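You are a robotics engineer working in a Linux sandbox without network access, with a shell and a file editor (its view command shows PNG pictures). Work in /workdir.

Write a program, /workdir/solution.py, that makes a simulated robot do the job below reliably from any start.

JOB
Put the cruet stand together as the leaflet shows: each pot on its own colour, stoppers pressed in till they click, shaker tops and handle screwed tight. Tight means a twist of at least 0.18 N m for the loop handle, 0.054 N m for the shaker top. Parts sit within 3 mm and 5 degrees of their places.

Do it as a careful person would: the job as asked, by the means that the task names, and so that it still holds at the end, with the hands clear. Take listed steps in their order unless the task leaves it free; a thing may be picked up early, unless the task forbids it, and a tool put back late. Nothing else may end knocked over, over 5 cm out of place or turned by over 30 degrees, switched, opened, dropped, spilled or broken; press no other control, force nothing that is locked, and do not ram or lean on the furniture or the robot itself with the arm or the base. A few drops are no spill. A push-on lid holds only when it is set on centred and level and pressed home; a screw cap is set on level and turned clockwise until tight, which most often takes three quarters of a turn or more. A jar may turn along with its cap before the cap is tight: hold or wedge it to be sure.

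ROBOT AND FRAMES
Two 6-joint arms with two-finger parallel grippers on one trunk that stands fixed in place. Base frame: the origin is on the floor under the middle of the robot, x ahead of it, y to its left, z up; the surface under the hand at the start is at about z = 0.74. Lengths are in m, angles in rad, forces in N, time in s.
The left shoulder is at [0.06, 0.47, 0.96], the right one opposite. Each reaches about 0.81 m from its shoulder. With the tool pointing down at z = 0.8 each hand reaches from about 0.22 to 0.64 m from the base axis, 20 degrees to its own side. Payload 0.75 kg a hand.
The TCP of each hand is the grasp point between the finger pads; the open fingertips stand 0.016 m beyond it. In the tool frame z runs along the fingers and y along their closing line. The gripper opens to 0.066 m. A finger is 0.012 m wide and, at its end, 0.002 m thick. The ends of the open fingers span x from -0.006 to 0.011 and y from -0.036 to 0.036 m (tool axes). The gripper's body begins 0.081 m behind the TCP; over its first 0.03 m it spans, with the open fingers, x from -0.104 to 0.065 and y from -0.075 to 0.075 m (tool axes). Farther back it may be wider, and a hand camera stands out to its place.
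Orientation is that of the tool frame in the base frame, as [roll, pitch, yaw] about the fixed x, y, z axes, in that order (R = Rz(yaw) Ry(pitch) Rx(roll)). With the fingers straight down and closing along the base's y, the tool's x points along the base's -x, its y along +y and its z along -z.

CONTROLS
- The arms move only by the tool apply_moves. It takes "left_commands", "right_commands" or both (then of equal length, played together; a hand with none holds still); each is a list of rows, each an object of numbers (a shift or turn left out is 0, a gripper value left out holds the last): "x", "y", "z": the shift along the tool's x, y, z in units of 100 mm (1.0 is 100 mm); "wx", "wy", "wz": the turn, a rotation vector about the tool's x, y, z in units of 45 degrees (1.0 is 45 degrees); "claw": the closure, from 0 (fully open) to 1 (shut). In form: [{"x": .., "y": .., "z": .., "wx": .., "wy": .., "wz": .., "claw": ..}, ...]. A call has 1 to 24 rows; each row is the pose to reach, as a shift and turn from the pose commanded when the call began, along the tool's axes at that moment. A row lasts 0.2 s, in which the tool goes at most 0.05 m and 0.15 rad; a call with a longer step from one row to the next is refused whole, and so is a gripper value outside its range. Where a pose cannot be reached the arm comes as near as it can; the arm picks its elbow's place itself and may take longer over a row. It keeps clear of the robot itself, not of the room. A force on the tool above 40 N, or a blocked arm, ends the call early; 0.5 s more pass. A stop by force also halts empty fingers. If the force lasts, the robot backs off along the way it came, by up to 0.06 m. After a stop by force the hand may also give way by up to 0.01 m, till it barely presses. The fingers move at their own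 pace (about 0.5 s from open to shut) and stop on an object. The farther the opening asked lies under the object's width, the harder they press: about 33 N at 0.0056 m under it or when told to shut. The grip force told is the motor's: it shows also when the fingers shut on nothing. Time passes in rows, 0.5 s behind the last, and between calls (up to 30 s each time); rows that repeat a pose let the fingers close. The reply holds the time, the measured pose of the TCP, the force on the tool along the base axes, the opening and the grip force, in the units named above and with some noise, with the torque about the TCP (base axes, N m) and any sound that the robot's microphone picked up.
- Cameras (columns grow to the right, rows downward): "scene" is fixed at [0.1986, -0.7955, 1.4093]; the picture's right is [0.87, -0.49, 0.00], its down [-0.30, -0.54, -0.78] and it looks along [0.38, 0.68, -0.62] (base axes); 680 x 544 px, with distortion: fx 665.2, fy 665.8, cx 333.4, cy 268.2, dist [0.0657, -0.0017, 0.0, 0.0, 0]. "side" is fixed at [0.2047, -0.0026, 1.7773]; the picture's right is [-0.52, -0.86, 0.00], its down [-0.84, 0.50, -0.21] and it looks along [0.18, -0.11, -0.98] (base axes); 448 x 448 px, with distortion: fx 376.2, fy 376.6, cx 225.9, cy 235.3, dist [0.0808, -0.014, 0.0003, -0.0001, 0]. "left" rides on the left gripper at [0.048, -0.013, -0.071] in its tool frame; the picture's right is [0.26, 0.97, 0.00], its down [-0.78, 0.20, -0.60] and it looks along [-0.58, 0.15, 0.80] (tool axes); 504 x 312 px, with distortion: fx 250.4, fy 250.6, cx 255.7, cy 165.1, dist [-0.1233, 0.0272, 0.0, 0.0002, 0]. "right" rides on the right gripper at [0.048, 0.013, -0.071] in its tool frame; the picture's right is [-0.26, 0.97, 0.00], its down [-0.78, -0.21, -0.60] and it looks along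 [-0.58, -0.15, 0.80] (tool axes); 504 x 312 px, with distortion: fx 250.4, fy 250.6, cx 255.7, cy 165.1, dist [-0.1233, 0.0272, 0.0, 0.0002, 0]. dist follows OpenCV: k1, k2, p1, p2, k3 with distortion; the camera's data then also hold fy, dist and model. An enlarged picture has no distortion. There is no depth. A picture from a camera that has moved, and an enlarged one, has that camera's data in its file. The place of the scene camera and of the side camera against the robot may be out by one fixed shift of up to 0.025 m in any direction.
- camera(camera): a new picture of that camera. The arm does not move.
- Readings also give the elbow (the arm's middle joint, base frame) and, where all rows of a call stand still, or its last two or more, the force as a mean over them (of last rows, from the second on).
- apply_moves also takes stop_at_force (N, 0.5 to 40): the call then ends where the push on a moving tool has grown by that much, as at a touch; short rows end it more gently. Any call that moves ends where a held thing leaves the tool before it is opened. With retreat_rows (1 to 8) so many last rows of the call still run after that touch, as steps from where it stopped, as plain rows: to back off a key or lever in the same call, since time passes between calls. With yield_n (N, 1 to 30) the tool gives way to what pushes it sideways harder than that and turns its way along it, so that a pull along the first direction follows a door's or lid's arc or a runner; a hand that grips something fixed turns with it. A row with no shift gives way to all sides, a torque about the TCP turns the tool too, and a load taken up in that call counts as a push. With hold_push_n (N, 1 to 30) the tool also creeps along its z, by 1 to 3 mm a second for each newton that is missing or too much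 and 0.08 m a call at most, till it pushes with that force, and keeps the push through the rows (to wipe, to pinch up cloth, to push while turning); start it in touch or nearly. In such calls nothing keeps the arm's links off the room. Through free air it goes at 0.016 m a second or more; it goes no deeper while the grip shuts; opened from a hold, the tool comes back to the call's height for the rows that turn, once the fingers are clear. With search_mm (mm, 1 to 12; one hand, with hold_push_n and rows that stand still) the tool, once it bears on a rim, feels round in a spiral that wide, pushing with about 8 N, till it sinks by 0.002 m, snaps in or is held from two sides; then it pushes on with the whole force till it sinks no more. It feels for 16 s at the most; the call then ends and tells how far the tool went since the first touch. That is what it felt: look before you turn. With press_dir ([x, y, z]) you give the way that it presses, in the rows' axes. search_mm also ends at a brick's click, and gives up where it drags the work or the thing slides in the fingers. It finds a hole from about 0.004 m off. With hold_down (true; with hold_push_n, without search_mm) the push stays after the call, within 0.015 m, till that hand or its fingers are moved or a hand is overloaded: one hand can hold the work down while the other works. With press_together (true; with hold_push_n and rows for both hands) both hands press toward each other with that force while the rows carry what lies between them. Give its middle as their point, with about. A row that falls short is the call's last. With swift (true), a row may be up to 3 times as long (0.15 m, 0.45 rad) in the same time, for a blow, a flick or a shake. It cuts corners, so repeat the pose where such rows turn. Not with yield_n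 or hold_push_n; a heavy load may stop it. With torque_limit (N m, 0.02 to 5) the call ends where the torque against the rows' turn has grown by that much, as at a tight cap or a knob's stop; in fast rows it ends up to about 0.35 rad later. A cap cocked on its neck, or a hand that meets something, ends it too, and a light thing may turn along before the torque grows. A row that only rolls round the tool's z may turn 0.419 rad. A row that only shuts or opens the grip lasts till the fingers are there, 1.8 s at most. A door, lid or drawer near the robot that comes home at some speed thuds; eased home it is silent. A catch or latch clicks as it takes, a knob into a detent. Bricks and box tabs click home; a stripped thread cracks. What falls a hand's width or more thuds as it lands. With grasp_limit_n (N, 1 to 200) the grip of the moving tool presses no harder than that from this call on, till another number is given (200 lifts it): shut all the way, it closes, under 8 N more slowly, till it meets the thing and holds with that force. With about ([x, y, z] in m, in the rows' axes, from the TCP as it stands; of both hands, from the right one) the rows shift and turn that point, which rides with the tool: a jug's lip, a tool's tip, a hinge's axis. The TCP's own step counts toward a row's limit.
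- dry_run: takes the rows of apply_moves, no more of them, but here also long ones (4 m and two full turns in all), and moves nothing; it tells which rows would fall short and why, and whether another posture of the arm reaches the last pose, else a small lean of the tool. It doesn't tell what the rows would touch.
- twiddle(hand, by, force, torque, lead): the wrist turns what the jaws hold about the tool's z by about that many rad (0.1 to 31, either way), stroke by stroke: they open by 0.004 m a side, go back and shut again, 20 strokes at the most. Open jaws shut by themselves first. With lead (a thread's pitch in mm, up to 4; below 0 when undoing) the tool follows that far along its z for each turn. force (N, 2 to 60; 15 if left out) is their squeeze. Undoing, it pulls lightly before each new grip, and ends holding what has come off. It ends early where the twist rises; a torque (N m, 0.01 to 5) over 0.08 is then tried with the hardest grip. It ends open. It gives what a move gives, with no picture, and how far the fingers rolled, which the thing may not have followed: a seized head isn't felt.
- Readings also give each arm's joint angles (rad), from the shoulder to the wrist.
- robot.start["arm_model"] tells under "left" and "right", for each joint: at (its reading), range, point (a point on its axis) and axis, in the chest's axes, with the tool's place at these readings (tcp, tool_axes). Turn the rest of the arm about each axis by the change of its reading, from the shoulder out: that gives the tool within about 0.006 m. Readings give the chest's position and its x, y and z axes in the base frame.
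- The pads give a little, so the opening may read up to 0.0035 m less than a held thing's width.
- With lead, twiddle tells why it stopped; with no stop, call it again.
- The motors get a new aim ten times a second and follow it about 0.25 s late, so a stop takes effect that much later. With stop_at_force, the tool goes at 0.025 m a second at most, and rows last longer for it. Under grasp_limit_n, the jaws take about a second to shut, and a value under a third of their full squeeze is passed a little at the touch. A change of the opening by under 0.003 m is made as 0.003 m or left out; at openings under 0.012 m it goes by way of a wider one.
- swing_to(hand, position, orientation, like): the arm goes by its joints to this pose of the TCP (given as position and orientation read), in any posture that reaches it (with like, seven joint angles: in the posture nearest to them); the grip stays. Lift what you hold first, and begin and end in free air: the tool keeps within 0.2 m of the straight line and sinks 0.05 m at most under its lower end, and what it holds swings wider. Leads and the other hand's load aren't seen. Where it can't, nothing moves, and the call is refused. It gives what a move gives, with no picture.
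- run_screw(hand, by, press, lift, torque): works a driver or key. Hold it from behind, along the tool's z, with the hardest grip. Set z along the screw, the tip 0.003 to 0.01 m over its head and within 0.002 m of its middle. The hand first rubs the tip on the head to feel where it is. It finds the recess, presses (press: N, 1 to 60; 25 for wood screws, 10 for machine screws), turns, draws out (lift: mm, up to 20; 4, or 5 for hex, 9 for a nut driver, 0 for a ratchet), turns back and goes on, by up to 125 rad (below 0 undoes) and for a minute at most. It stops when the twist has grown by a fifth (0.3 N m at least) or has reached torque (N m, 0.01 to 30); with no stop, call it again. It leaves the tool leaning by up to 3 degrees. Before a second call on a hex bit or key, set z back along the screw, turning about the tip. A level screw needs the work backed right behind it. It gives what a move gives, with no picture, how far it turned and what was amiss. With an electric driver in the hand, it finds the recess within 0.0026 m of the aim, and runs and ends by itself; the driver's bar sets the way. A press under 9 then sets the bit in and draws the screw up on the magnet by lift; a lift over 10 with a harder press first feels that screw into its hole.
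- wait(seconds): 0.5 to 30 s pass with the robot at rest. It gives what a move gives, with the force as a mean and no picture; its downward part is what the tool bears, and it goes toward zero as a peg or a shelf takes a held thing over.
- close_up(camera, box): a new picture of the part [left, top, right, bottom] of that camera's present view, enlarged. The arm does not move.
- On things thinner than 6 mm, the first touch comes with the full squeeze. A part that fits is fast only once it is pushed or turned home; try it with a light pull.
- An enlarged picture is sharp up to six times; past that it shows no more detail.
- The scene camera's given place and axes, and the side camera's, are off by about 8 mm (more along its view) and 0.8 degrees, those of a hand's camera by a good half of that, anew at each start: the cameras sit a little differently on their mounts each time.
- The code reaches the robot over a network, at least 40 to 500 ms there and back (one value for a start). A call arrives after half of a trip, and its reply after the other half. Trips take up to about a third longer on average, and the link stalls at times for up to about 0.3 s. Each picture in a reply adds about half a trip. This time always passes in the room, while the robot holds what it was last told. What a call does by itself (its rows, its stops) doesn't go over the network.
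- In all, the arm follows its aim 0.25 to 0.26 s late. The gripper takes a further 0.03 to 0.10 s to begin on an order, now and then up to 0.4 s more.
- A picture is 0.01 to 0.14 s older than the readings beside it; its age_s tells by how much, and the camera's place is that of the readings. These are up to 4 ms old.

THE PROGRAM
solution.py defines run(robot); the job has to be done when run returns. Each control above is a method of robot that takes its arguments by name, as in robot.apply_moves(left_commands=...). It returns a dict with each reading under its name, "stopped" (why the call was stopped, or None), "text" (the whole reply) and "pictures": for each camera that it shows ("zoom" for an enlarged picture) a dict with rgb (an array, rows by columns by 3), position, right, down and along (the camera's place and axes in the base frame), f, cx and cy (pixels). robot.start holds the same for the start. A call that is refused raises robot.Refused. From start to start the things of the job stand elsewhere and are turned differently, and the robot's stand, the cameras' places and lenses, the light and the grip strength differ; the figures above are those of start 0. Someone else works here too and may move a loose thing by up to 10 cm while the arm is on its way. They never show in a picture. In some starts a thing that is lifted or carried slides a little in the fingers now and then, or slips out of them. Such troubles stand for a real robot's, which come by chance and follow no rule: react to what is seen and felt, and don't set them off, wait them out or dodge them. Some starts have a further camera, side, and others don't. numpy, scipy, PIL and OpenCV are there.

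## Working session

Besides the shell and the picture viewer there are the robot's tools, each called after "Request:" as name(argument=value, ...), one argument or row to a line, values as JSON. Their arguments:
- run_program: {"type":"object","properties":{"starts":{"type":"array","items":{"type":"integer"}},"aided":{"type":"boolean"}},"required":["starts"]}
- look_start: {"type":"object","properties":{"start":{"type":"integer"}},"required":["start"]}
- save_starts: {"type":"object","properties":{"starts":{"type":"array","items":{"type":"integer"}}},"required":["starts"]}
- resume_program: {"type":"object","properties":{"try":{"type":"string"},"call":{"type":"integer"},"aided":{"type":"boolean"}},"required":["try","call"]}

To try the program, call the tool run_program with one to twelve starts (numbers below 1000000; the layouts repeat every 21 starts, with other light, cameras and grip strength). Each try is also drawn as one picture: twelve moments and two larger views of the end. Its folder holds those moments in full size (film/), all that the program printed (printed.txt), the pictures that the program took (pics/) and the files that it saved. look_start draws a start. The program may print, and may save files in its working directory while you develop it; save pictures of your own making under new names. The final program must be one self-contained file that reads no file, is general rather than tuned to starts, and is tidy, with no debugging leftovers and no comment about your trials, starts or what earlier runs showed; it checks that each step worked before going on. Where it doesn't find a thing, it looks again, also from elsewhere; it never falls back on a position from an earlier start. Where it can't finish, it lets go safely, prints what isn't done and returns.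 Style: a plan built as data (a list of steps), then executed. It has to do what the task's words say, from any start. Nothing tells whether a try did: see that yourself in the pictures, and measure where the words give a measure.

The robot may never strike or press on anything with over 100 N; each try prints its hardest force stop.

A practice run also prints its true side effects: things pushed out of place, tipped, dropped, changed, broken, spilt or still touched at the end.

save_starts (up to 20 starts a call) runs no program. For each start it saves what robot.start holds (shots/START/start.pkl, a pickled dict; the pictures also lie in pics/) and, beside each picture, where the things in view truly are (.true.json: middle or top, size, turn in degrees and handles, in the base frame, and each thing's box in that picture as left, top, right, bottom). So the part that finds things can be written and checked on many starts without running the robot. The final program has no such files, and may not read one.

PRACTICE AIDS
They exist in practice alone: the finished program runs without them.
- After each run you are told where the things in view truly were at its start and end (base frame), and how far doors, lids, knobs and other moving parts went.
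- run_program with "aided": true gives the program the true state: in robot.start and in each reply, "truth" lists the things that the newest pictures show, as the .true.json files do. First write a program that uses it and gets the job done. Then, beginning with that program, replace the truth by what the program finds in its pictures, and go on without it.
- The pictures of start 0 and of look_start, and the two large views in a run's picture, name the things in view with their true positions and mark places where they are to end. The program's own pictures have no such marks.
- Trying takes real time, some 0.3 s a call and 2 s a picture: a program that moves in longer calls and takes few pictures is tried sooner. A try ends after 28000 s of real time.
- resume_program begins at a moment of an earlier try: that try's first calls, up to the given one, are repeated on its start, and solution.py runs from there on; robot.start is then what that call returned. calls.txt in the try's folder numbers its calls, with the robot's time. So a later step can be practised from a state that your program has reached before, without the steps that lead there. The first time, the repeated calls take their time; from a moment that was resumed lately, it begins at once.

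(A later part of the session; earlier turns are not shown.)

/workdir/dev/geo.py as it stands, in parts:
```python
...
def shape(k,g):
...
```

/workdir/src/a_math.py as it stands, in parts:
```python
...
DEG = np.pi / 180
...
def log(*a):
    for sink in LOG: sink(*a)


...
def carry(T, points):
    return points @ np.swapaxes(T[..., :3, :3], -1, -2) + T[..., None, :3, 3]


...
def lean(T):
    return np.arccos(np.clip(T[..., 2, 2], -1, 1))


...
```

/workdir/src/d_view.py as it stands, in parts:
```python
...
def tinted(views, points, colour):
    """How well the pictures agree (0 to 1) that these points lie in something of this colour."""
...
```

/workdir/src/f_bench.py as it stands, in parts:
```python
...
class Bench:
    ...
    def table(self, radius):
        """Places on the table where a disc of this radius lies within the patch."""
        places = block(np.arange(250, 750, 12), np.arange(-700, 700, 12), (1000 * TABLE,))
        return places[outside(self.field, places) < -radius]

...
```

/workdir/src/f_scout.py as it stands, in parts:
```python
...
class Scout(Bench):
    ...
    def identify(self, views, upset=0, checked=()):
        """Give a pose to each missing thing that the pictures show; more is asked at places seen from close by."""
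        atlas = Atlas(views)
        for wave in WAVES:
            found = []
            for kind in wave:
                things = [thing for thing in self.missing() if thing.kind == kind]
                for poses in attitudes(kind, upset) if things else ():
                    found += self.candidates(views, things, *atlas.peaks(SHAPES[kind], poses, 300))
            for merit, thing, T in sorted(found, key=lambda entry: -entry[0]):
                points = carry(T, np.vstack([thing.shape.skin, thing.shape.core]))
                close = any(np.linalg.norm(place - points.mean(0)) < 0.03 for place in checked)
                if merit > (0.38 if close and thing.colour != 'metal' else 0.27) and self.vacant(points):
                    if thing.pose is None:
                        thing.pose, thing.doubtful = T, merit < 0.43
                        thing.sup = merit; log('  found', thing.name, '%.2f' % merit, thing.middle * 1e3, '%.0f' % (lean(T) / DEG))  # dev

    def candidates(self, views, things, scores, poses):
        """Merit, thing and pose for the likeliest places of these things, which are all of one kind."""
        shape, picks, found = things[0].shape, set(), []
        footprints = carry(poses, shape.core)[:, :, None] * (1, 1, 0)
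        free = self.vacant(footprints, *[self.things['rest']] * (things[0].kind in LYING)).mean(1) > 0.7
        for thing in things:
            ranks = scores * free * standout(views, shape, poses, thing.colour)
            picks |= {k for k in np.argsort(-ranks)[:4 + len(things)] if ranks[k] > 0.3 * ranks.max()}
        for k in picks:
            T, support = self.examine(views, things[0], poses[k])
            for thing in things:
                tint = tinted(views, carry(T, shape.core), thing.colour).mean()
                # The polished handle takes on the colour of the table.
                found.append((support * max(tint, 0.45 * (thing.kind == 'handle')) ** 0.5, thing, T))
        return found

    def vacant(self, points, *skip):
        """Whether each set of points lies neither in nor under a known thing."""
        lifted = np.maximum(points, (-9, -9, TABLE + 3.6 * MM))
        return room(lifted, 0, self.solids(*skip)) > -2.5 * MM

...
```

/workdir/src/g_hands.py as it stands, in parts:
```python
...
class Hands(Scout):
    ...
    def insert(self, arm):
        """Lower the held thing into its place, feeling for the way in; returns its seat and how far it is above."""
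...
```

```bash
cd /workdir && cat src/h_job.py
```

```text
from g_hands import *

# ------------------------------------------------------------------- the job

POTS = ('oil cruet', 'vinegar cruet', 'sauce cruet', 'salt shaker', 'pepper shaker', 'crock')
# What each part sits on, what guides it in, the height of its foot there and the length of its way in, in mm.
SEATS = {'collar': ('base', 'base', 12, 62), 'gallery': ('base', 'base', 42, 32),
         **{name: ('base', 'gallery', 12, 37.5) for name in POTS},
         **{sort + ' stopper': (sort + ' cruet', sort + ' cruet', 98, 10) for sort in ('oil', 'vinegar', 'sauce')},
         'first top': ('salt shaker', 'salt shaker', 58, 3), 'second top': ('pepper shaker', 'pepper shaker', 58, 3),
         'liner': ('crock', 'crock', 10, 42), 'lid': ('liner', 'liner', 44.6, 6.4), 'handle': ('base', 'base', 68, 6)}
# The TCP's height over the part's foot when it is tight and when it is just set on, the shut and the open gap,
# how far the part sinks and in how many turns, the push on it, the twist that is asked for, and over how many
# steps of the wrist that twist has to show.
Thread = collections.namedtuple('Thread', 'heights width gap sink turns push twist steps')
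THREADS = {'top': Thread((21 * MM, 17 * MM), 34.5 * MM, 44 * MM, 5.4 * MM, 1.5, 14, 0.054, 7),
           'handle': Thread((147 * MM, 147 * MM), 7 * MM, OPEN, 6 * MM, 4, 6, 0.18, 1)}
WRIST_STEP = 15 * DEG
BASE_RADIUS = 0.0855
TRIES = 7

PLAN = [('find', 'base'), ('station', 'base'),
        ('fit', 'collar'),
        ('fit', 'gallery'), ('align', 'gallery'),
        ('fit', 'oil cruet'), ('fit', 'vinegar cruet'), ('fit', 'sauce cruet'),
        ('fit', 'oil stopper'), ('click', 'oil stopper'),
        ('fit', 'vinegar stopper'), ('click', 'vinegar stopper'),
        ('fit', 'sauce stopper'), ('click', 'sauce stopper'),
        ('fit', 'salt shaker'), ('fit', 'pepper shaker'),
        ('fit', 'first top'), ('screw', 'first top'), ('fit', 'second top'), ('screw', 'second top'),
        ('fit', 'crock'), ('fit', 'liner'), ('fit', 'lid'),
        ('fit', 'handle'), ('screw', 'handle'),
        ('check', 'lid')]


def lane_gap(start, ends, points):
    """How near the points come to the base's rim as it slides from start to each of the ends."""
    way, points = (ends - start)[:, None, :2], (points - start)[:, :2]
    share = np.clip((points * way).sum(-1) / ((way * way).sum(-1) + 1e-9), 0, 1)
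    return np.linalg.norm(points - share[..., None] * way, axis=2).min(1) - BASE_RADIUS


def sits(thing, T, aside=4.5 * MM):
    off = (T - thing.seat)[:3, 3]
    log('sits', thing.name, off * 1e3, '%.1f' % (lean(T) / DEG))
    loose = 1.7 if thing.kind in THREADS else 1
    return np.linalg.norm(off[:2]) < aside and abs(off[2] - 0.7 * MM) < loose * 3 * MM and lean(T) < loose * 4.5 * DEG


class Job(Hands):
    """The steps of the plan. Each one does nothing where its work is done, and raises Trouble where it fails."""

    def __init__(self, robot):
        super().__init__(robot)
        self.surveyed, self.clue = False, None
        for name, (host, guide, height, entry) in SEATS.items():
            thing = self.things[name]
            well = around(WELLS.index(thing.colour)) if name in POTS else 0
            thing.host, thing.guide = self.things[host], self.things[guide]
            thing.socket, thing.entry = (well + height * EZ) * MM, entry * MM

    def find(self, base):
        if not self.surveyed:
            self.survey()
            self.surveyed = True

    def station(self, base):
        """Slide the base to where an upright hand reaches all that has to be screwed."""
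        for _ in range(16):
            start = base.pose[:3, 3]
            if self.things['collar'].fitted or self.reach(start[None], [0])[0] > 0.2:
                return
            goal, blockers = self.berth()
            if blockers:
                lane = [pillar(place, BASE_RADIUS + 0.005) for place in np.linspace(start, goal, 10)]
                self.make_room(blockers[0], lane)
                self.fetch(blockers[0], None, lane)
            else:
                self.drag(goal)
        raise Trouble('the base does not come within reach')

    def reach(self, places, turns):
        """How easily an upright hand gets over the shakers and the handle, with the base at each of the places."""
        points = [self.things[name].socket + 0.11 * EZ for name in ('salt shaker', 'pepper shaker')] + [0.23 * EZ]
        points = carry(pose(places[:, None], (heading(self.base.pose[:3, 0]) + np.array(turns))[:, None] * EZ), np.array(points))
        eases = [ease(arm.solve(tool_pose(points, heading(points - arm.shoulder)))) for arm in self.arms]
        return np.max(eases, 0).min((1, 2))

    def berth(self):
        """The best place for the base, and the things that stand in the way there."""
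        start, places = self.base.pose[:3, 3], self.table(0.08)
        farther = np.max([np.linalg.norm((places - arm.shoulder)[:, :2], axis=1) for arm in self.arms], 0)
        cost = (3 * np.linalg.norm(places - start, axis=1) + 12 * np.maximum(farther - 0.62, 0)
                + 400 * np.maximum(0.32 - self.reach(places, (-0.4, 0, 0.4)), 0))
        blocked = {}
        for thing in self.standing(self.base):
            gap = lane_gap(start, places, thing.skin)
            blocked[thing] = gap < min(0.012, lane_gap(start, start[None], thing.skin)[0] - MM)
            bother = {'rest': np.inf, 'gallery': 3, 'handle': 2}.get(thing.kind, 1.2) + 100 * thing.stuck
            cost += np.where(blocked[thing], bother, 0.5 * np.exp(-np.abs(gap) / 0.015))
        if not np.isfinite(cost).any():
            raise Trouble('there is no room for the base')
        best = cost.argmin()
        log('berth', start, places[best], 'cost %.1f' % cost[best], [thing.name for thing in blocked if blocked[thing][best]])
        return places[best], [thing for thing in blocked if blocked[thing][best]]

    def drag(self, goal):
        """Pull the base along the table by its post; it is too heavy to be lifted."""
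        base = self.base
        shifts = pose(np.linspace(0, 1, 5)[:, None] * (goal - base.pose[:3, 3]))
        cost = np.max([self.handling(base, shift @ base.pose, 0.012) for shift in shifts], 0)
        grasp = self.choose(base, cost + 3 * GRASPS['base'].awkward)
        log('drag cost %.1f' % cost.min())
        arm = grasp.arm
        if self.take(base, grasp):
            aim = end = pose((goal - base.pose[:3, 3]) * (1, 1, 0) + 3 * MM * EZ) @ arm.tool
            for attempt in range(5):
                stopped = arm.line(aim, step=0.006, pressed=attempt > 0, rest=3)
                short = (end - arm.tool)[:3, 3] * (1, 1, 0)
                log('  drag', (end - arm.tool)[:3, 3] * 1e3, arm.force, arm.gap * 1e3)
                if stopped or np.linalg.norm(short) < 4 * MM:
                    break
                if np.linalg.norm(short + (aim - end)[:3, 3]) < 0.025:
                    aim = pose(short) @ aim
            self.free_base(arm)

    def free_base(self, arm):
        base, arm.load = self.base, None
        base.pose = level(arm.tool @ arm.hold, base.shape)
        arm.relax()
        arm.jaws(0.024)
        arm.line(self.backed_off(arm, arm.tool))
        self.find_base()

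    def fit(self, thing):
        """Put a part into its place, and see that it sits there."""
        if thing.fitted:
            return
        self.make_room(thing)
        arm = self.fetch(thing, thing.seat)
        snaps = arm.snaps
        seat, left = self.insert(arm)
        fit = self.let_go(arm, seat)
        thing.fast = thing.kind == 'stopper' and arm.snaps > snaps
        T = fit.pose if seen(thing, fit.support) else seat
        if not (thing.fast or left < 3.5 * MM and seen(thing, fit.support) and sits(thing, T)):
            T = self.check(thing, 4.5 * MM)
        thing.pose, thing.fitted = plumb(T, grip_point(thing), seat[2, 3]), True

    def check(self, thing, aside=0.015):
        """See from two sides that a part sits level and all the way down; returns its pose."""
        T, support = self.inspect(thing, (0, 6 * MM))
        if not seen(thing, support):
            raise Lost(thing)
        if not sits(thing, T, aside):
            thing.pose, thing.fitted = T, False
            raise Trouble('the %s does not sit in its place' % thing.name)
        return T

    def align(self, gallery):
        """Turn the gallery on the post till its rings stand over their wells."""
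        if any(self.things[name].fitted for name in POTS):
            return
        for _ in range(6):
            angle = gap_between(gallery.pose, gallery.seat)[5]
            log('align', angle / DEG)
            if abs(angle) < 1.5 * DEG:
                return
            start = self.handling(gallery, gallery.pose, 0.012) + 3 * GRASPS['gallery'].awkward
            for share in (1, 0.5, 0.25):
                turns = spin(EZ, np.linspace(0, share * angle, 5)[1:])
                cost = start + np.max([self.handling(gallery, gallery.pose @ turn, 0.006) for turn in turns], 0)
                if cost.min() < 8:
                    break
            grasp = self.choose(gallery, cost)
            arm, goal = grasp.arm, gallery.pose @ turns[-1]
            if self.take(gallery, grasp):
                angle = gap_between(gallery.pose, goal)[5]
                turns = spin(EZ, np.linspace(0, angle, int(abs(angle) / 0.1) + 2)[1:])
                arm.follow(arm.solve(gallery.pose @ turns @ np.linalg.inv(gallery.pose) @ arm.tool), 0.01)
                fit = self.let_go(arm, gallery.pose @ spin(EZ, gap_between(gallery.pose, arm.tool @ arm.hold)[5]))
                if not seen(gallery, fit.support):
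                    raise Lost(gallery)
                gallery.pose = plumb(fit.pose, grip_point(gallery), gallery.seat[2, 3])
        raise Trouble('the gallery does not line up with the wells')

    def click(self, stopper):
        """Press a stopper home with the shut fingertips, harder and harder till it is heard to snap in."""
        if stopper.fast:
            return
        if self.failures:
            stopper.pose = plumb(self.check(stopper), grip_point(stopper), stopper.pose[2, 3])
        tilts = np.arange(-30, 31, 10)[:, None] * DEG
        crown = stopper.pose[:3, 3] + 2 * stopper.shape.middle
        tools = tool_pose(crown, AZIMUTHS, tilts) @ pose((-2 * MM, 0, -FINGERTIPS))
        cost = np.array([burden(arm, tools, 0, self.space(stopper)) + (tilts / 0.2) ** 2 for arm in self.arms])
        if not np.isfinite(cost).any():
            raise Trouble('no hand gets over the %s' % stopper.name)
        side, way, azimuth = cheapest(cost)
        arm, goal = self.arms[side], tools[way, azimuth]
        self.attempt = goal
        self.make_way(arm)
        arm.jaws(0)
        self.go(arm, arm.solve(raised(goal, 0.025)))
        snaps = arm.snaps
        arm.line(raised(goal, 0.008))
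        arm.settle(raised(goal, 0.005), FINGERTIPS * EZ, 1.2 * MM, 2)
        arm.line(raised(goal, -0.002), step=0.004)
        for newtons in range(8, 50, 5):
            stopped = arm.press(goal, newtons)
            log('  press', newtons, gap_between(goal, arm.tool) / np.repeat([MM, DEG], 3), arm.force)
            if arm.snaps > snaps or stopped or np.linalg.norm((goal - arm.tool)[:3, 3]) > 8 * MM:
                break
        arm.relax()
        arm.line(raised(goal, 0.03))
        stopper.fast = arm.snaps > snaps
        if not stopper.fast:
            raise Trouble('the %s has not clicked' % stopper.name)

    def sweep(self, thing, point):
        """The arm, and the longest run of its joint angles, in which the open hand can turn round the thing."""
        tools, runs = tool_pose(point, np.arange(72) * 5 * DEG), []
        for arm in self.arms:
            qs = arm.solve(tools)
            free = np.isfinite(burden(arm, tools, THREADS[thing.kind].gap + 2 * MM, self.space(thing), 0.015))
            order = qs[:, 5].argsort()
            labels, count = ndimage.label((free & (np.abs(qs[:, 5]) < 2.6))[order])
            runs += [(arm, qs[order][labels == k + 1]) for k in range(count)]
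        if not any(len(qs) > 6 for _, qs in runs):
            raise Trouble('no hand has room to turn the %s' % thing.name)
        return max(runs, key=lambda run: len(run[1]) + 10 * min(ease(run[1]).max(), 0.4))

    def screw(self, thing):
        """Turn a part clockwise, stroke by stroke, till the wrist feels the twist and the part is seen to be down."""
        if thing.fast:
            return
        thread = THREADS[thing.kind]
        bottom = thing.seat[2, 3] - thread.sink
        arm, qs = self.sweep(thing, np.append(thing.pose[:2, 3], bottom + thread.heights[0]))
        centre, (low, high) = arm.place(qs[0] * (1, 1, 1, 1, 1, 0)), qs[[0, -1], 5]
        log('sweep', arm.side, qs[0] / DEG, high / DEG)
        self.make_way(arm)
        arm.jaws(thread.gap)
        self.go_over(arm, arm.place(qs[0]))
        fit = self.measure(arm, thing, (2, 2, 1.5), (1.5, 1.5, 6), 8 * MM)
        if seen(thing, fit.support - 0.08):
            thing.pose = plumb(fit.pose, grip_point(thing), thing.pose[2, 3])
            centre[:2, 3] = thing.pose[:2, 3]
        idle, twists = arm.idle_twist(), []
        for _ in range(int((thread.turns + 3) * 2 * np.pi / min(high - low, np.pi))):
            start, foot = low, thing.pose[2, 3]
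            if thing.kind == 'handle':
                start += (heading(centre[:3, 1]) - heading(thing.pose[:3, 0]) - low) % np.pi
            height = foot + np.interp(foot - bottom, (0, thread.sink), thread.heights)
            goal = raised(centre, height - centre[2, 3]) @ spin(EZ, start)
            arm.roll(start - arm.q[5], 0.4)
            if not twists:
                arm.line(raised(goal, 0.018))
                arm.settle(raised(goal, 0.018), 0.01 * EZ, 1.5 * MM, 2)
            arm.line(goal, step=0.008)
            arm.settle(goal, 0.01 * EZ, 1.2 * MM)
            tight = self.stroke(arm, thing, high, idle, twists)
            foot -= (arm.q[5] - start) / (2 * np.pi) * thread.sink / thread.turns
            thing.pose = pose((*thing.pose[:2, 3], max(foot, bottom)), heading(arm.tool[:3, 1]) * EZ)
            if tight:
                break
        arm.lift(0.03)
        thing.pose = plumb(thing.pose, np.zeros(3), bottom)
        T, support = self.inspect(thing, (0, thread.sink))
        if not seen(thing, support):
            raise Lost(thing)
        proud = (T[2, 3] - bottom) / thread.sink
        thing.fast, thing.fitted = tight and proud < 0.6, proud < 1.15
        thing.pose = plumb(T, grip_point(thing), bottom + np.clip(proud, 0, 1) * thread.sink) if thing.fitted else T
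        if not thing.fast:
            raise Trouble('the %s is not screwed tight' % thing.name)

    def stroke(self, arm, thing, end, idle, twists):
        """Grip, bear down and turn the wrist to end; returns whether the part has become tight."""
        thread, goal, tight, push = THREADS[thing.kind], arm.tool, False, 0
        arm.jaws(0)
        gripped = abs(arm.gap - thread.width) < 3.5 * MM
        while gripped and arm.force[2] < thread.push - 2 and push < thread.push + 6:
            push += min(thread.push - arm.force[2], 8)
            arm.press(goal, push)
        first = len(twists); log('stroke gap %.1f push %.1f' % (arm.gap * 1e3, push), (arm.tool - goal)[:3, 3] * 1e3, arm.force)  # dev
        while gripped and not tight and arm.q[5] < end - 4 * DEG:
            gripped = not arm.roll(min(end - arm.q[5], WRIST_STEP), 0.1)
            twists.append(arm.twist - idle)
            tight = len(twists) >= thread.steps and np.mean(twists[-thread.steps:]) > 1.6 * thread.twist
        log('   idle %.2f' % idle, np.array(twists[first:]), (arm.tool - goal)[:3, 3] * 1e3, arm.force, 'gap %.1f' % (arm.gap * 1e3))
        arm.relax()
        arm.jaws(thread.gap)
        if not gripped:
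            arm.lift(0.03)
            raise Lost(thing)
        return tight

    def recover(self, trouble):
        """Get the hands free, and find again what has gone astray."""
        for arm in self.arms:
            arm.relax()
            if arm.load is self.base:
                self.free_base(arm)
            elif arm.load and arm.load.fitted:
                self.let_go(arm, arm.load.pose)
            elif arm.load:
                arm.jaws(0)
                self.put_away(arm)
            else:
                arm.jaws(arm.gap + 0.006)
        if isinstance(trouble, Lost):
            self.relocate(trouble.thing)

    def relocate(self, thing):
        """Find the stand anew if the thing is part of it; a thing that is not seen there is marked as missing."""
        if thing is self.base or thing.fitted:
            self.find_base()
        if thing.fitted:
            T, support = self.inspect(thing)
            if lean(T) > 1:
                thing.pose, thing.fitted = T, False
                return
            if seen(thing, support):
                thing.pose = plumb(T, grip_point(thing), thing.pose[2, 3])
            if seen(thing, support) or any(other.fitted and other.guide is thing for other in self.standing()):
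                return
        if thing is not self.base:
            self.clue = pose(thing.middle, EZ * heading(thing.pose[:3, 0]))
            thing.pose, thing.fitted, thing.fast, thing.strayed = None, False, False, True

    def seek(self, thing):
        """Find a missing thing: in its own place if it was lost near there, or else on the table."""
        placed = thing.host and (thing.host.fitted or thing.host is self.base)
        if placed and np.linalg.norm((thing.seat - self.clue)[:2, 3]) < 0.04:
            thing.pose, found = pose((thing.seat - self.clue)[:3, 3]) @ self.clue, None
            try:
                T, support = self.inspect(thing, (0, 6 * MM))
                found = T if seen(thing, support - 0.12) else None
            finally:
                thing.pose = found
            if found is not None and sits(thing, T):
                thing.pose, thing.fitted = plumb(T, grip_point(thing), thing.seat[2, 3]), True
        self.search([self.clue[:3, 3]], fallen=True)
        self.widen()

    def carry_out(self, plan):
        """Work through the steps, going back over the earlier ones after each trouble; returns what is left, and why."""
        reached, trouble = 0, None
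        while self.failures < TRIES:
            try:
                if trouble:
                    self.recover(trouble)
                if self.surveyed and self.missing():
                    self.seek(self.missing()[0])
                for index, (action, name) in enumerate(plan):
                    if index > reached:
                        reached, self.failures, self.shunned = index, 0, []
                        log('==', action, name); self.checkpoint()  # dev
                    getattr(self, action)(self.things[name])
                return [], None
            except Exception as error:
                log('TROUBLE', repr(error), '' if isinstance(error, Trouble) else __import__('traceback').format_exc())
                trouble, self.failures = error, self.failures + 1
                self.shunned.append(self.attempt)
        return plan[reached:], trouble

    def checkpoint(self): pass  # dev

    def withdraw(self):
        """Put down what is held, and bring both hands clear."""
        for action, target in [(self.recover, None)] + [(self.park, arm) for arm in self.arms]:
            try:
                action(target)
            except Exception as error:
                print('While withdrawing:', error)


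def run(robot):
    job = Job(robot)
    left, trouble = job.carry_out(PLAN)
    job.withdraw()
    if left:
        print('Stopped, because %s. Not done: %s.' % (trouble, ', '.join('%s %s' % step for step in left)))
    else:
        print('The cruet stand is put together.')
```

```bash
cd /workdir && cat solution.py; cat dev/build.py; cat dev/harness.py
```

```text
import sys; sys.path[:0]=['/workdir/dev']
import harness
def run(robot): harness.main(robot,cls=harness.Forgetter if harness.START==124 else harness.Job)
"""build.py [dev] : write solution.py"""
import sys,glob,re
if sys.argv[1:]==['dev']:
    open('/workdir/solution.py','w').write("import sys; sys.path[:0]=['/workdir/dev']\nimport harness\ndef run(robot): harness.main(robot)\n"); sys.exit()
out=[]
for f in sorted(glob.glob('/workdir/src/*.py')):
    s=open(f).read()
    s=re.sub(r'LOG = \[\]\n\n\ndef log\(\*a\):\n.*\n','',s)
    keep=[l for l in s.split('\n') if not re.match(r'from [a-z]_\w+ import \*',l) and not l.strip().startswith('log(') and not l.rstrip().endswith('# dev')]
    out.append('\n'.join(keep).strip('\n'))
s='\n\n\n'.join(out)+'\n'
s=re.sub(r'\n{4,}','\n\n\n',s); s=re.sub(r'\n{3,}(?= +(def|@))','\n\n',s)
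open(sys.argv[1] if sys.argv[1:] else '/workdir/solution.py','w').write(s); print(len(s.split('\n')),'lines')
"""dev wrapper of the job: logging, recording, checkpoints"""
import sys,os; sys.path[:0]=['/workdir/src','/workdir/dev']
from h_job import *; from rec import Rec
import pickle,time,traceback
np.set_printoptions(precision=2,suppress=True,linewidth=260)
START=int(os.getcwd().split('start')[-1].split('_')[0]) if 'start' in os.getcwd() else -1
REC=[]; _f=[]
def _log(*a):
    _f or _f.append(open('log.txt','a')); print('[%d %.0f]'%(REC[0].n,REC[0].clock),*a,file=_f[0],flush=True)
def _strip(b,r):
    b.robot=r
    for a in b.arms: a.robot=r
    for t in b.things.values(): t.shape=SHAPES[t.kind] if r else None
def checkpoint(b):
    r=b.robot; _strip(b,None)
    try: pickle.dump(b,open(f'state_{r.n}.pkl','wb'))
    finally: _strip(b,r)
def restore(run,n,robot=None):
    import glob
    b=pickle.load(open(glob.glob(f'/workdir/runs/{run}/state_{n}.pkl')[0],'rb')); _strip(b,robot or type('R',(),dict(Refused=KeyError,n=0,note=lambda *a,**k:0)))
    for a in b.arms: a.biases=[x for x in getattr(a,'biases',[]) if np.ndim(x)]
    for t in b.things.values(): t.__dict__.setdefault("strayed",False)
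    b.__dict__.setdefault("spread",np.vstack([t.skin for t in b.standing()]))
    return b
Job.checkpoint=checkpoint
def main(robot,resume=None,plan=PLAN,before=None,cls=Job):
    r=Rec(robot); REC[:]=[r]; LOG[:]=[_log]; t0=time.time()
    if resume: r.n=resume[1]; log('RESUME',r.n); job=restore(f'{resume[0]}_start{START}',resume[1],r)
    else: job=cls(r)
    try:
        before and before(job)
        left,trouble=job.carry_out(plan); job.withdraw()
        print('LEFT %s because %s'%(left[0],trouble) if left else 'DONE','calls',r.n,'clock %.0f real %.0f cpu %.0f rss %d'%(r.clock,time.time()-t0,time.process_time(),__import__('resource').getrusage(0).ru_maxrss/1024))
    except Exception:
        log(traceback.format_exc()); print(traceback.format_exc()[-500:])
    for l in open('log.txt'):
        if 'TROUBLE' in l: print(l.strip().replace('is not where it was expected','').replace('TROUBLE ','')[:110])
def views_of(run,a,b):
    """job as at the last state before call a, and the views of calls a..b"""
    import glob,rec
    n=max(k for k in (int(f.split('_')[-1][:-4]) for f in glob.glob(f'/workdir/runs/{run}/state_*.pkl')) if k<=a)
    j=restore(run,n); out=[]; txt=open(f'/workdir/runs/{run}/log.txt').read(); i=int(txt.split('RESUME ')[1].split()[0]) if 'RESUME' in txt else 0
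    j.__dict__.setdefault('shunned',[])
    for arm in j.arms: arm.__dict__.setdefault('biases',[])
    for name,k,r in rec.read(run):
        if name in('note','start') or 'refused' in r: continue
        i+=1
        if i>b: break
        if 'left_position' in r:
            for arm in j.arms: arm.read(r)
        if i>=a and name in('camera','close_up'):
            j.robot.n=i; out.append(View(list(rec.unpack(r)['pictures'].values())[0],j.arms[k['camera']=='right']))
    return j,out
class Dropper(Job):
    """drops each listed thing once, a little after it was taken"""
    def take(s,thing,g):
        r=super().take(thing,g)
        if r and thing.name in s.todrop and not thing.fitted:
            s.todrop.remove(thing.name); arm=g.arm; u=s.rng.uniform; h=u(.035,.075)
            up=raised(arm.tool,h); a=u(0,7); tipped=pose(up[:3,3],np.array([np.cos(a),np.sin(a),0])*u(.15,.6))@pose(-up[:3,3])@up
            arm.lift(.02,.01); arm.line(up)
            if np.isfinite(burden(arm,tipped[None],arm.gap+.01,s.space(),0)[0]): arm.line(tipped)
            arm.load=None; thing.pose=arm.tool@arm.hold; log('DROP',thing.name,thing.middle*1e3,'%.0f'%(lean(thing.pose)/DEG))
            arm.jaws(g.width+.008); arm.lift(.04); arm.jaws(0); raise Lost(thing)
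        return r
def drops(robot,names,skip=('screw','click')):
    r=Rec(robot); REC[:]=[r]; LOG[:]=[_log]; t0=time.time(); job=Dropper(r); job.todrop=set(names); job.rng=np.random.default_rng(START)
    plan=[p for p in PLAN if p[0] not in skip]; import h_job; h_job.TRIES=5; done=[]
    try:
        while True:
            job.failures=0; left,trouble=job.carry_out(plan)
            if not left: break
            print('FAILED',left[0],trouble,r.n); log('FAILED',left[0],trouble)
            if left[0][1] in('base','collar','gallery'): break
            try: job.recover(None)
            except Trouble: break
            gone={left[0][1]}|{t.name for t in job.missing()}
            for _ in range(2): gone|={t.name for t in job.things.values() if t.guide and t.guide.name in gone}
            plan=[p for p in plan if p[1] not in gone]
            for t in job.missing(): del job.things[t.name]
        job.withdraw(); print('END calls',r.n,'real %.0f'%(time.time()-t0))
    except Exception:
        log(traceback.format_exc()); print(traceback.format_exc()[-500:])
class Forgetter(Job):
    """loses each listed thing once, just after it was let go in its place"""
    tolose={'collar','gallery','vinegar cruet','oil stopper','salt shaker','first top','crock','liner','lid','handle'}
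    def let_go(s,arm,T):
        thing=arm.load; fit=super().let_go(arm,T)
        if thing.name in s.tolose and not thing.fitted and np.linalg.norm((T-thing.seat)[:3,3])<.01:
            s.tolose=s.tolose-{thing.name}; log('FORGET',thing.name); raise Lost(thing)
        return fit
```

```bash
cd /workdir && cat > tmp/e40.py <<'EOF'
import sys; sys.path.insert(0,'/workdir/dev'); from ed import *
sub(S,"""                tint = tinted(views, carry(T, shape.core), thing.colour).mean()
                # The polished handle takes on the colour of the table.
                found.append((support * max(tint, 0.45 * (thing.kind == 'handle')) ** 0.5, thing, T))
""","""                found.append((support * tinted(views, carry(T, shape.core), thing.colour).mean() ** 0.5, thing, T))
""")
sub(S,"""                if merit > (0.38 if close and thing.colour != 'metal' else 0.27) and self.vacant(points):
                    if thing.pose is None:
                        thing.pose, thing.doubtful = T, merit < 0.43
                        thing.sup = merit; log('  found', thing.name, '%.2f' % merit, thing.middle * 1e3, '%.0f' % (lean(T) / DEG))  # dev
""","""                least = 0.2 if thing.kind == 'handle' else 0.38 if close and thing.colour != 'metal' else 0.27
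                if thing.pose is None and merit > least and self.vacant(points):
                    thing.pose, thing.doubtful = T, merit < 0.43
                    thing.sup = merit; log('  found', thing.name, '%.2f' % merit, thing.middle * 1e3, '%.0f' % (lean(T) / DEG))  # dev
""")
EOF
python3 tmp/e40.py; cat dev/detall.sh dev/simall.sh; cat src/a_math.py src/b_arm.py
```

```text
export OMP_NUM_THREADS=1; (python3 dev/det2.py 21 22 23 24 25 26 27 28 29 30 31 > tmp/o1.txt 2>&1 & python3 dev/det2.py 32 33 34 35 36 37 38 39 40 41 > tmp/o2.txt 2>&1; wait); cat tmp/o1.txt tmp/o2.txt | cut -c1-260
export OMP_NUM_THREADS=1; (python3 dev/sim.py 21 22 23 24 25 26 27 28 29 30 31 > tmp/o1.txt 2>&1 & python3 dev/sim.py 32 33 34 35 36 37 38 39 40 41 > tmp/o2.txt 2>&1; wait); cat tmp/o1.txt tmp/o2.txt | cut -c1-330
import collections
import copy
import functools

import cv2
import numpy as np
from scipy import ndimage
from scipy.spatial import ConvexHull
from scipy.spatial.transform import Rotation

MM = 0.001
DEG = np.pi / 180
TABLE = 0.74
EX, EY, EZ = np.eye(3)
AZIMUTHS = np.arange(36) * 10 * DEG


LOG = []


def log(*a):
    for sink in LOG: sink(*a)


class Trouble(Exception):
    """A step did not work out; the text says what was seen or felt."""


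class Lost(Trouble):
    def __init__(self, thing):
        super().__init__('the %s is not where it was expected' % thing.name)
        self.thing = thing


# ------------------------------------------------------------------ geometry

def unit(v):
    v = np.asarray(v, float)
    return v / (np.linalg.norm(v, axis=-1, keepdims=True) + 1e-12)


def wrap(angle):
    return (angle + np.pi) % (2 * np.pi) - np.pi


def pose(shift=(0, 0, 0), turn=(0, 0, 0)):
    """4 x 4 transform(s) from shift(s) and rotation vector(s)."""
    shift, turn = np.broadcast_arrays(np.asarray(shift, float), np.asarray(turn, float))
    T = np.zeros(shift.shape[:-1] + (4, 4))
    T[..., :3, :3] = Rotation.from_rotvec(np.array(turn).reshape(-1, 3)).as_matrix().reshape(T[..., :3, :3].shape)
    T[..., :3, 3] = shift
    T[..., 3, 3] = 1
    return T


def spin(axis, angle):
    return pose(turn=np.asarray(angle, float)[..., None] * axis)


def nudge(six):
    return pose(six[..., :3], six[..., 3:])


def gap_between(A, B):
    """Shift and rotation vector that lead from A to B, in A's axes."""
    D = np.linalg.inv(A) @ B
    turn = Rotation.from_matrix(D[..., :3, :3].reshape(-1, 3, 3)).as_rotvec()
    return np.concatenate([D[..., :3, 3], turn.reshape(D.shape[:-2] + (3,))], -1)


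def carry(T, points):
    return points @ np.swapaxes(T[..., :3, :3], -1, -2) + T[..., None, :3, 3]


def raised(T, height):
    return pose(np.asarray(height, float)[..., None] * EZ) @ T


def heading(v):
    return np.arctan2(v[..., 1], v[..., 0])


def lean(T):
    return np.arccos(np.clip(T[..., 2, 2], -1, 1))


def plumb(T, point, height):
    """T stood upright at this height, with a point of it kept over the same spot."""
    return pose((*carry(T, point[None])[0, :2], height), EZ * heading(T[:3, 0]))


def leeway(T, frame, shifts, turns):
    """Covariance of a nudge of T, from spreads along (mm) and about (degrees) the axes of frame."""
    effect = gap_between(T, frame @ nudge(np.eye(6) * 1e-4) @ np.linalg.inv(frame) @ T) / 1e-4
    spread = np.r_[np.broadcast_to(shifts, 3) * MM, np.broadcast_to(turns, 3) * DEG]
    return effect.T * spread ** 2 @ effect


def tool_pose(point, azimuth, tilt=0.0, roll=0.0):
    """Fingers down, swung by tilt toward azimuth; with no roll the camera is on the trailing side."""
    return pose(point) @ spin(EZ, azimuth) @ spin(EY, np.pi - np.asarray(tilt)) @ spin(EZ, roll)


# ---------------------------------------------------------------- kinematics

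SHOULDER = {'left': np.array([0.06, 0.47, 0.96]), 'right': np.array([0.06, -0.47, 0.96])}
JOINT_SIGN = {'left': np.array([-1, 1, 1, -1, 1, -1]), 'right': np.ones(6)}
UPPER_ARM, ELBOW_CRANK, FOREARM, HAND = 0.30585, 0.19595, 0.3, 0.1997
JOINT_LOW = np.array([-2.0, -1.6, 0.2, -2.8, -1.7, -2.82])
JOINT_HIGH = np.array([2.0, 1.22, 2.55, 2.8, 2.05, 2.82])


def forward(shoulder, q):
    """Tool pose, and each joint's axis and a point on it."""
    q = np.asarray(q, float)
    waist = pose(shoulder, q[..., :1] * EZ)
    upper = waist @ spin(EY, q[..., 1] + ELBOW_CRANK)
    elbow = upper @ pose(UPPER_ARM * EZ, (q[..., 2:3] - ELBOW_CRANK) * EY)
    forearm = elbow @ pose(FOREARM * EZ, q[..., 3:4] * EZ)
    wrist = forearm @ spin(EY, q[..., 4])
    tool = wrist @ pose(HAND * EZ, q[..., 5:] * EZ)
    links = (waist, 2), (upper, 1), (elbow, 1), (forearm, 2), (wrist, 1), (tool, 2)
    return tool, np.stack([T[..., :3, k] for T, k in links], -2), np.stack([T[..., :3, 3] for T, _ in links], -2)


def refine(shoulder, q, T):
    """Rounded joint readings, sharpened by the tool pose T that was read with them."""
    tool, axes, points = forward(shoulder, q)
    J = np.hstack([np.cross(axes, tool[:3, 3] - points), axes])
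    miss = (gap_between(tool, T).reshape(2, 3) @ tool[:3, :3].T).ravel()
    weighted = J * np.repeat([100, 3], 3)
    return q + np.linalg.solve(weighted @ J.T + 0.5 * np.eye(6), weighted @ miss)


def inverse(shoulder, T):
    """Joint angles with the elbow up and the wrist bent forward; the elbow reads 0 where T is too far."""
    w = T[..., :3, 3] - HAND * T[..., :3, 2] - shoulder
    cosine = ((w * w).sum(-1) - UPPER_ARM ** 2 - FOREARM ** 2) / (2 * UPPER_ARM * FOREARM)
    bend = np.arccos(np.clip(cosine, -1, 1))
    waist = heading(w)
    upper = (np.arctan2(np.hypot(w[..., 0], w[..., 1]), w[..., 2])
             - np.arctan2(FOREARM * np.sin(bend), UPPER_ARM + FOREARM * np.cos(bend)))
    M = spin(EY, -upper - bend) @ spin(EZ, -waist) @ T
    return np.stack([waist, upper - ELBOW_CRANK, np.where(cosine < 1, bend + ELBOW_CRANK, 0),
                     np.arctan2(M[..., 1, 2], M[..., 0, 2]), np.arccos(np.clip(M[..., 2, 2], -1, 1)),
                     np.arctan2(M[..., 2, 1], -M[..., 2, 0])], -1)
from a_math import *


GIVE = np.array([0.3, 0.19, 0.28, 0.4, 0.4, 0]) * DEG


def camera_frame(picture):
    axes = np.stack([picture['right'], picture['down'], picture['along']], 1)
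    return pose(picture['position'], Rotation.from_matrix(axes).as_rotvec())


class Arm:
    """One arm, driven in true joint angles, with its sag and joint play taken out of the commands."""

    def __init__(self, robot, side):
        self.robot, self.side = robot, side
        self.errors = np.zeros(15)
        self.slack, self.trim = np.zeros(6), np.zeros(6)
        self.read(robot.start)
        self.first_picture = robot.start['pictures'][side]
        self.told_mount = np.linalg.inv(forward(SHOULDER[side], self.reading)[0]) @ camera_frame(self.first_picture)
        self.sent, self.snaps, self.biases = self.reading, 0, []
        self.load = self.hold = self.pinch = self.grasp = self.source = None

    def read(self, reply):
        side = self.side
        T = pose(reply[side + '_position'], Rotation.from_euler('xyz', reply[side + '_orientation']).as_rotvec())
        self.reading = refine(SHOULDER[side], np.delete(reply[side + '_joint angles'], 2) * JOINT_SIGN[side], T)
        self.gap = reply[side + '_finger_gap']
        self.twist = reply[side + '_torque'][2]
        self.force = np.array(reply[side + '_force'])

    @property
    def offset(self):
        return self.errors[:6]

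    @property
    def shoulder(self):
        return SHOULDER[self.side] + self.errors[6:9]

    @property
    def bias(self):
        """As held things have shown it: how far the middle of the pads lies aside, and the camera ahead."""
        return np.clip(np.median(self.biases or [(0, 0)], 0), -3 * MM, 3 * MM)

    @property
    def mount(self):
        return self.told_mount @ nudge(self.errors[9:]) @ pose(self.bias[1] * EZ)

    @property
    def pads(self):
        return self.bias[0] * EY

    @property
    def q(self):
        return self.reading + self.offset

    @property
    def tool(self):
        return self.place(self.q)

    def place(self, q):
        return forward(self.shoulder, q)[0]

    def solve(self, T):
        return inverse(self.shoulder, T)

    def aim(self, q, slack):
        """The command under which the joints come to rest at the reading q."""
        wrist, tip = np.linalg.norm(forward(np.zeros(3), q)[2][4:, :2], axis=1)
        droop = 2.16 * wrist + 0.8 * tip - 0.28
        sag = np.array([0, droop, 0.58, 0, 1.5 * (tip - wrist), 0])
        play = np.array([0.27, 0.18 + 0.48 * droop, 0.38, 0.1, 0.06, 0.22])
        return q + (play * slack - sag) * DEG

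    def call(self, name, **arguments):
        reply = getattr(self.robot, name)(**arguments)
        self.read(reply)
        self.snaps += 'snap' in str(reply.get('heard'))
        log('    STOPPED', self.side, reply['stopped'], self.force) if reply['stopped'] else None
        log('    HEARD', reply.get('heard')) if reply.get('heard') else None
        if reply['stopped']:
            self.sent, self.slack, self.trim = self.reading, np.zeros(6), np.zeros(6)
        if self.load and self.gap < self.grasp.width - 5 * MM:
            thing, self.load = self.load, None
            thing.pose = self.tool @ self.hold
            raise Lost(thing)
        return reply

    def follow(self, path, step=0.04, claw=None, rest=0, pressed=False, strain=None, **options):
        """Go through these joint angles; returns why the robot stopped early, if it did.

        A pressed arm is held back by something, so its command is not where its readings suggest."""
        q, slack, legs = self.sent if pressed else self.reading, self.slack, []
        last = first = self.aim(q, slack)
        for goal in np.reshape(path, (-1, 6)) - self.offset:
            way = goal - q if strain is None else strain
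            slack = np.where(np.abs(way) > 0.04 * DEG, np.sign(way), slack)
            line = self.place(np.linspace(q, goal, 9))
            pace = np.linalg.norm(gap_between(line[:-1], line[1:]).reshape(-1, 2, 3), axis=2).max(0) * 8
            for between in np.linspace(q, goal, int(max(pace[0] / step, pace[1] / 0.135)) + 2)[1:]:
                command = self.aim(between, slack)
                hop = np.linalg.norm(gap_between(*self.place([last, command])).reshape(2, 3), axis=1)
                legs += [(c, slack) for c in np.linspace(last, command, int(max(hop / (0.049, 0.148))) + 2)[1:]]
                last = command
            q = goal
        legs, self.sent = legs + legs[-1:] * rest, q
        while legs:
            batch, legs = legs[:24], legs[24:]
            moves = gap_between(self.place(first), self.place([c for c, _ in batch]))
            first, self.slack = batch[-1]
            stopped = self.rows(moves, claw, **options)
            if stopped:
                return stopped
        return None

    def rows(self, moves, claw=None, **options):
        scaled = np.reshape(moves, (-1, 6)) / np.repeat([0.1, np.pi / 4], 3)
        rows = [dict(zip(('x', 'y', 'z', 'wx', 'wy', 'wz'), map(float, row))) for row in scaled]
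        if claw is not None:
            rows = [dict(row, claw=float(claw)) for row in rows]
        return self.call('apply_moves', **{self.side + '_commands': rows}, **options)['stopped']

    def line(self, goal, step=0.02, **options):
        """Straight to this pose of the tool."""
        start = self.place(self.sent + self.offset) if options.get('pressed') else self.tool
        way = gap_between(start, goal)
        count = int(max(np.linalg.norm(way[:3]) / step, np.linalg.norm(way[3:]) / 0.12)) + 1
        path = self.solve(start @ nudge(np.linspace(0, 1, count + 1)[1:, None] * way))
        return self.follow(np.unwrap(np.vstack([self.q, path]), axis=0)[1:], step * 1.2, **options)

    def settle(self, goal, point, within, tries=3):
        """Bring a point that rides with the tool over where it would be with the tool at goal.

        The big joints have much play, so the last millimetres are made up without turning them back."""
        point = np.append(point, 1)
        for attempt in range(tries):
            now = self.tool
            miss, turn = ((goal - now) @ point)[:3], now[:3, :3] @ gap_between(now, goal)[3:]
            if np.linalg.norm(miss * (1, 1, 0.6)) > 3.5 * MM or np.linalg.norm(turn) > 1.6 * DEG:
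                self.line(goal)
            elif np.linalg.norm(miss[:2]) > within:
                _, axes, points = forward(self.shoulder, self.q)
                weights = 1 / np.r_[np.array([0.3, 0.3, 2]) * MM, [0.8 * DEG] * 3]
                J = np.hstack([np.cross(axes, (now @ point)[:3] - points), axes]) * weights
                for _ in range(3):
                    change = np.linalg.solve(J @ J.T + np.eye(6) / (1.2 * DEG) ** 2, J @ (np.r_[miss, turn] * weights))
                    J[:3] *= (change * self.slack >= 0)[:3, None]
                self.follow(self.q + 0.75 * change)
            else:
                break
        return ((goal - self.tool) @ point)[:3]

    def lift(self, height, step=0.02, **options):
        return self.line(raised(self.tool, height), step, **options)

    def roll(self, angle, pace, **options):
        """Turn the last joint alone; what the arm presses with stays on."""
        moves = np.linspace(0, angle, int(abs(angle) / pace) + 2)[1:, None] * np.eye(6)[5]
        stopped = self.rows(moves, **options)
        self.sent = np.append(self.sent[:5], self.reading[5])
        return stopped

    def idle_twist(self):
        """What the wrist's own friction reads as when it turns clockwise in free air."""
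        twists = []
        for _ in range(5):
            self.roll(5 * DEG, 0.1)
            twists.append(self.twist)
        return np.median(twists[1:])

    def press(self, goal, newtons):
        """Bear straight down with about this force, keeping the tool over goal and turned like it."""
        now = self.tool
        level = self.q + wrap(self.solve(raised(goal, now[2, 3] - goal[2, 3])) - self.q)
        _, axes, points = forward(self.shoulder, self.q)
        strain = GIVE * (np.cross(axes, now[:3, 3] - points) @ (-newtons * EZ))
        self.trim += 0.6 * (level - self.q)
        return self.follow(level + strain + self.trim, 0.006, pressed=True, strain=strain)

    def relax(self):
        """Stop pressing: bring the command back to where the arm is."""
        way = gap_between(*self.place([self.aim(self.sent, self.slack), self.aim(self.reading, 0)]))
        self.sent, self.slack, self.trim = self.reading, np.zeros(6), np.zeros(6)
        count = int(max(np.linalg.norm(way.reshape(2, 3), axis=1) / (0.045, 0.14))) + 1
        self.rows(np.linspace(0, 1, count + 1)[1:, None] * way)

    def jaws(self, gap, **options):
        self.rows(np.zeros(6), np.clip(1 - gap / 0.066, 0, 1), **options)
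```

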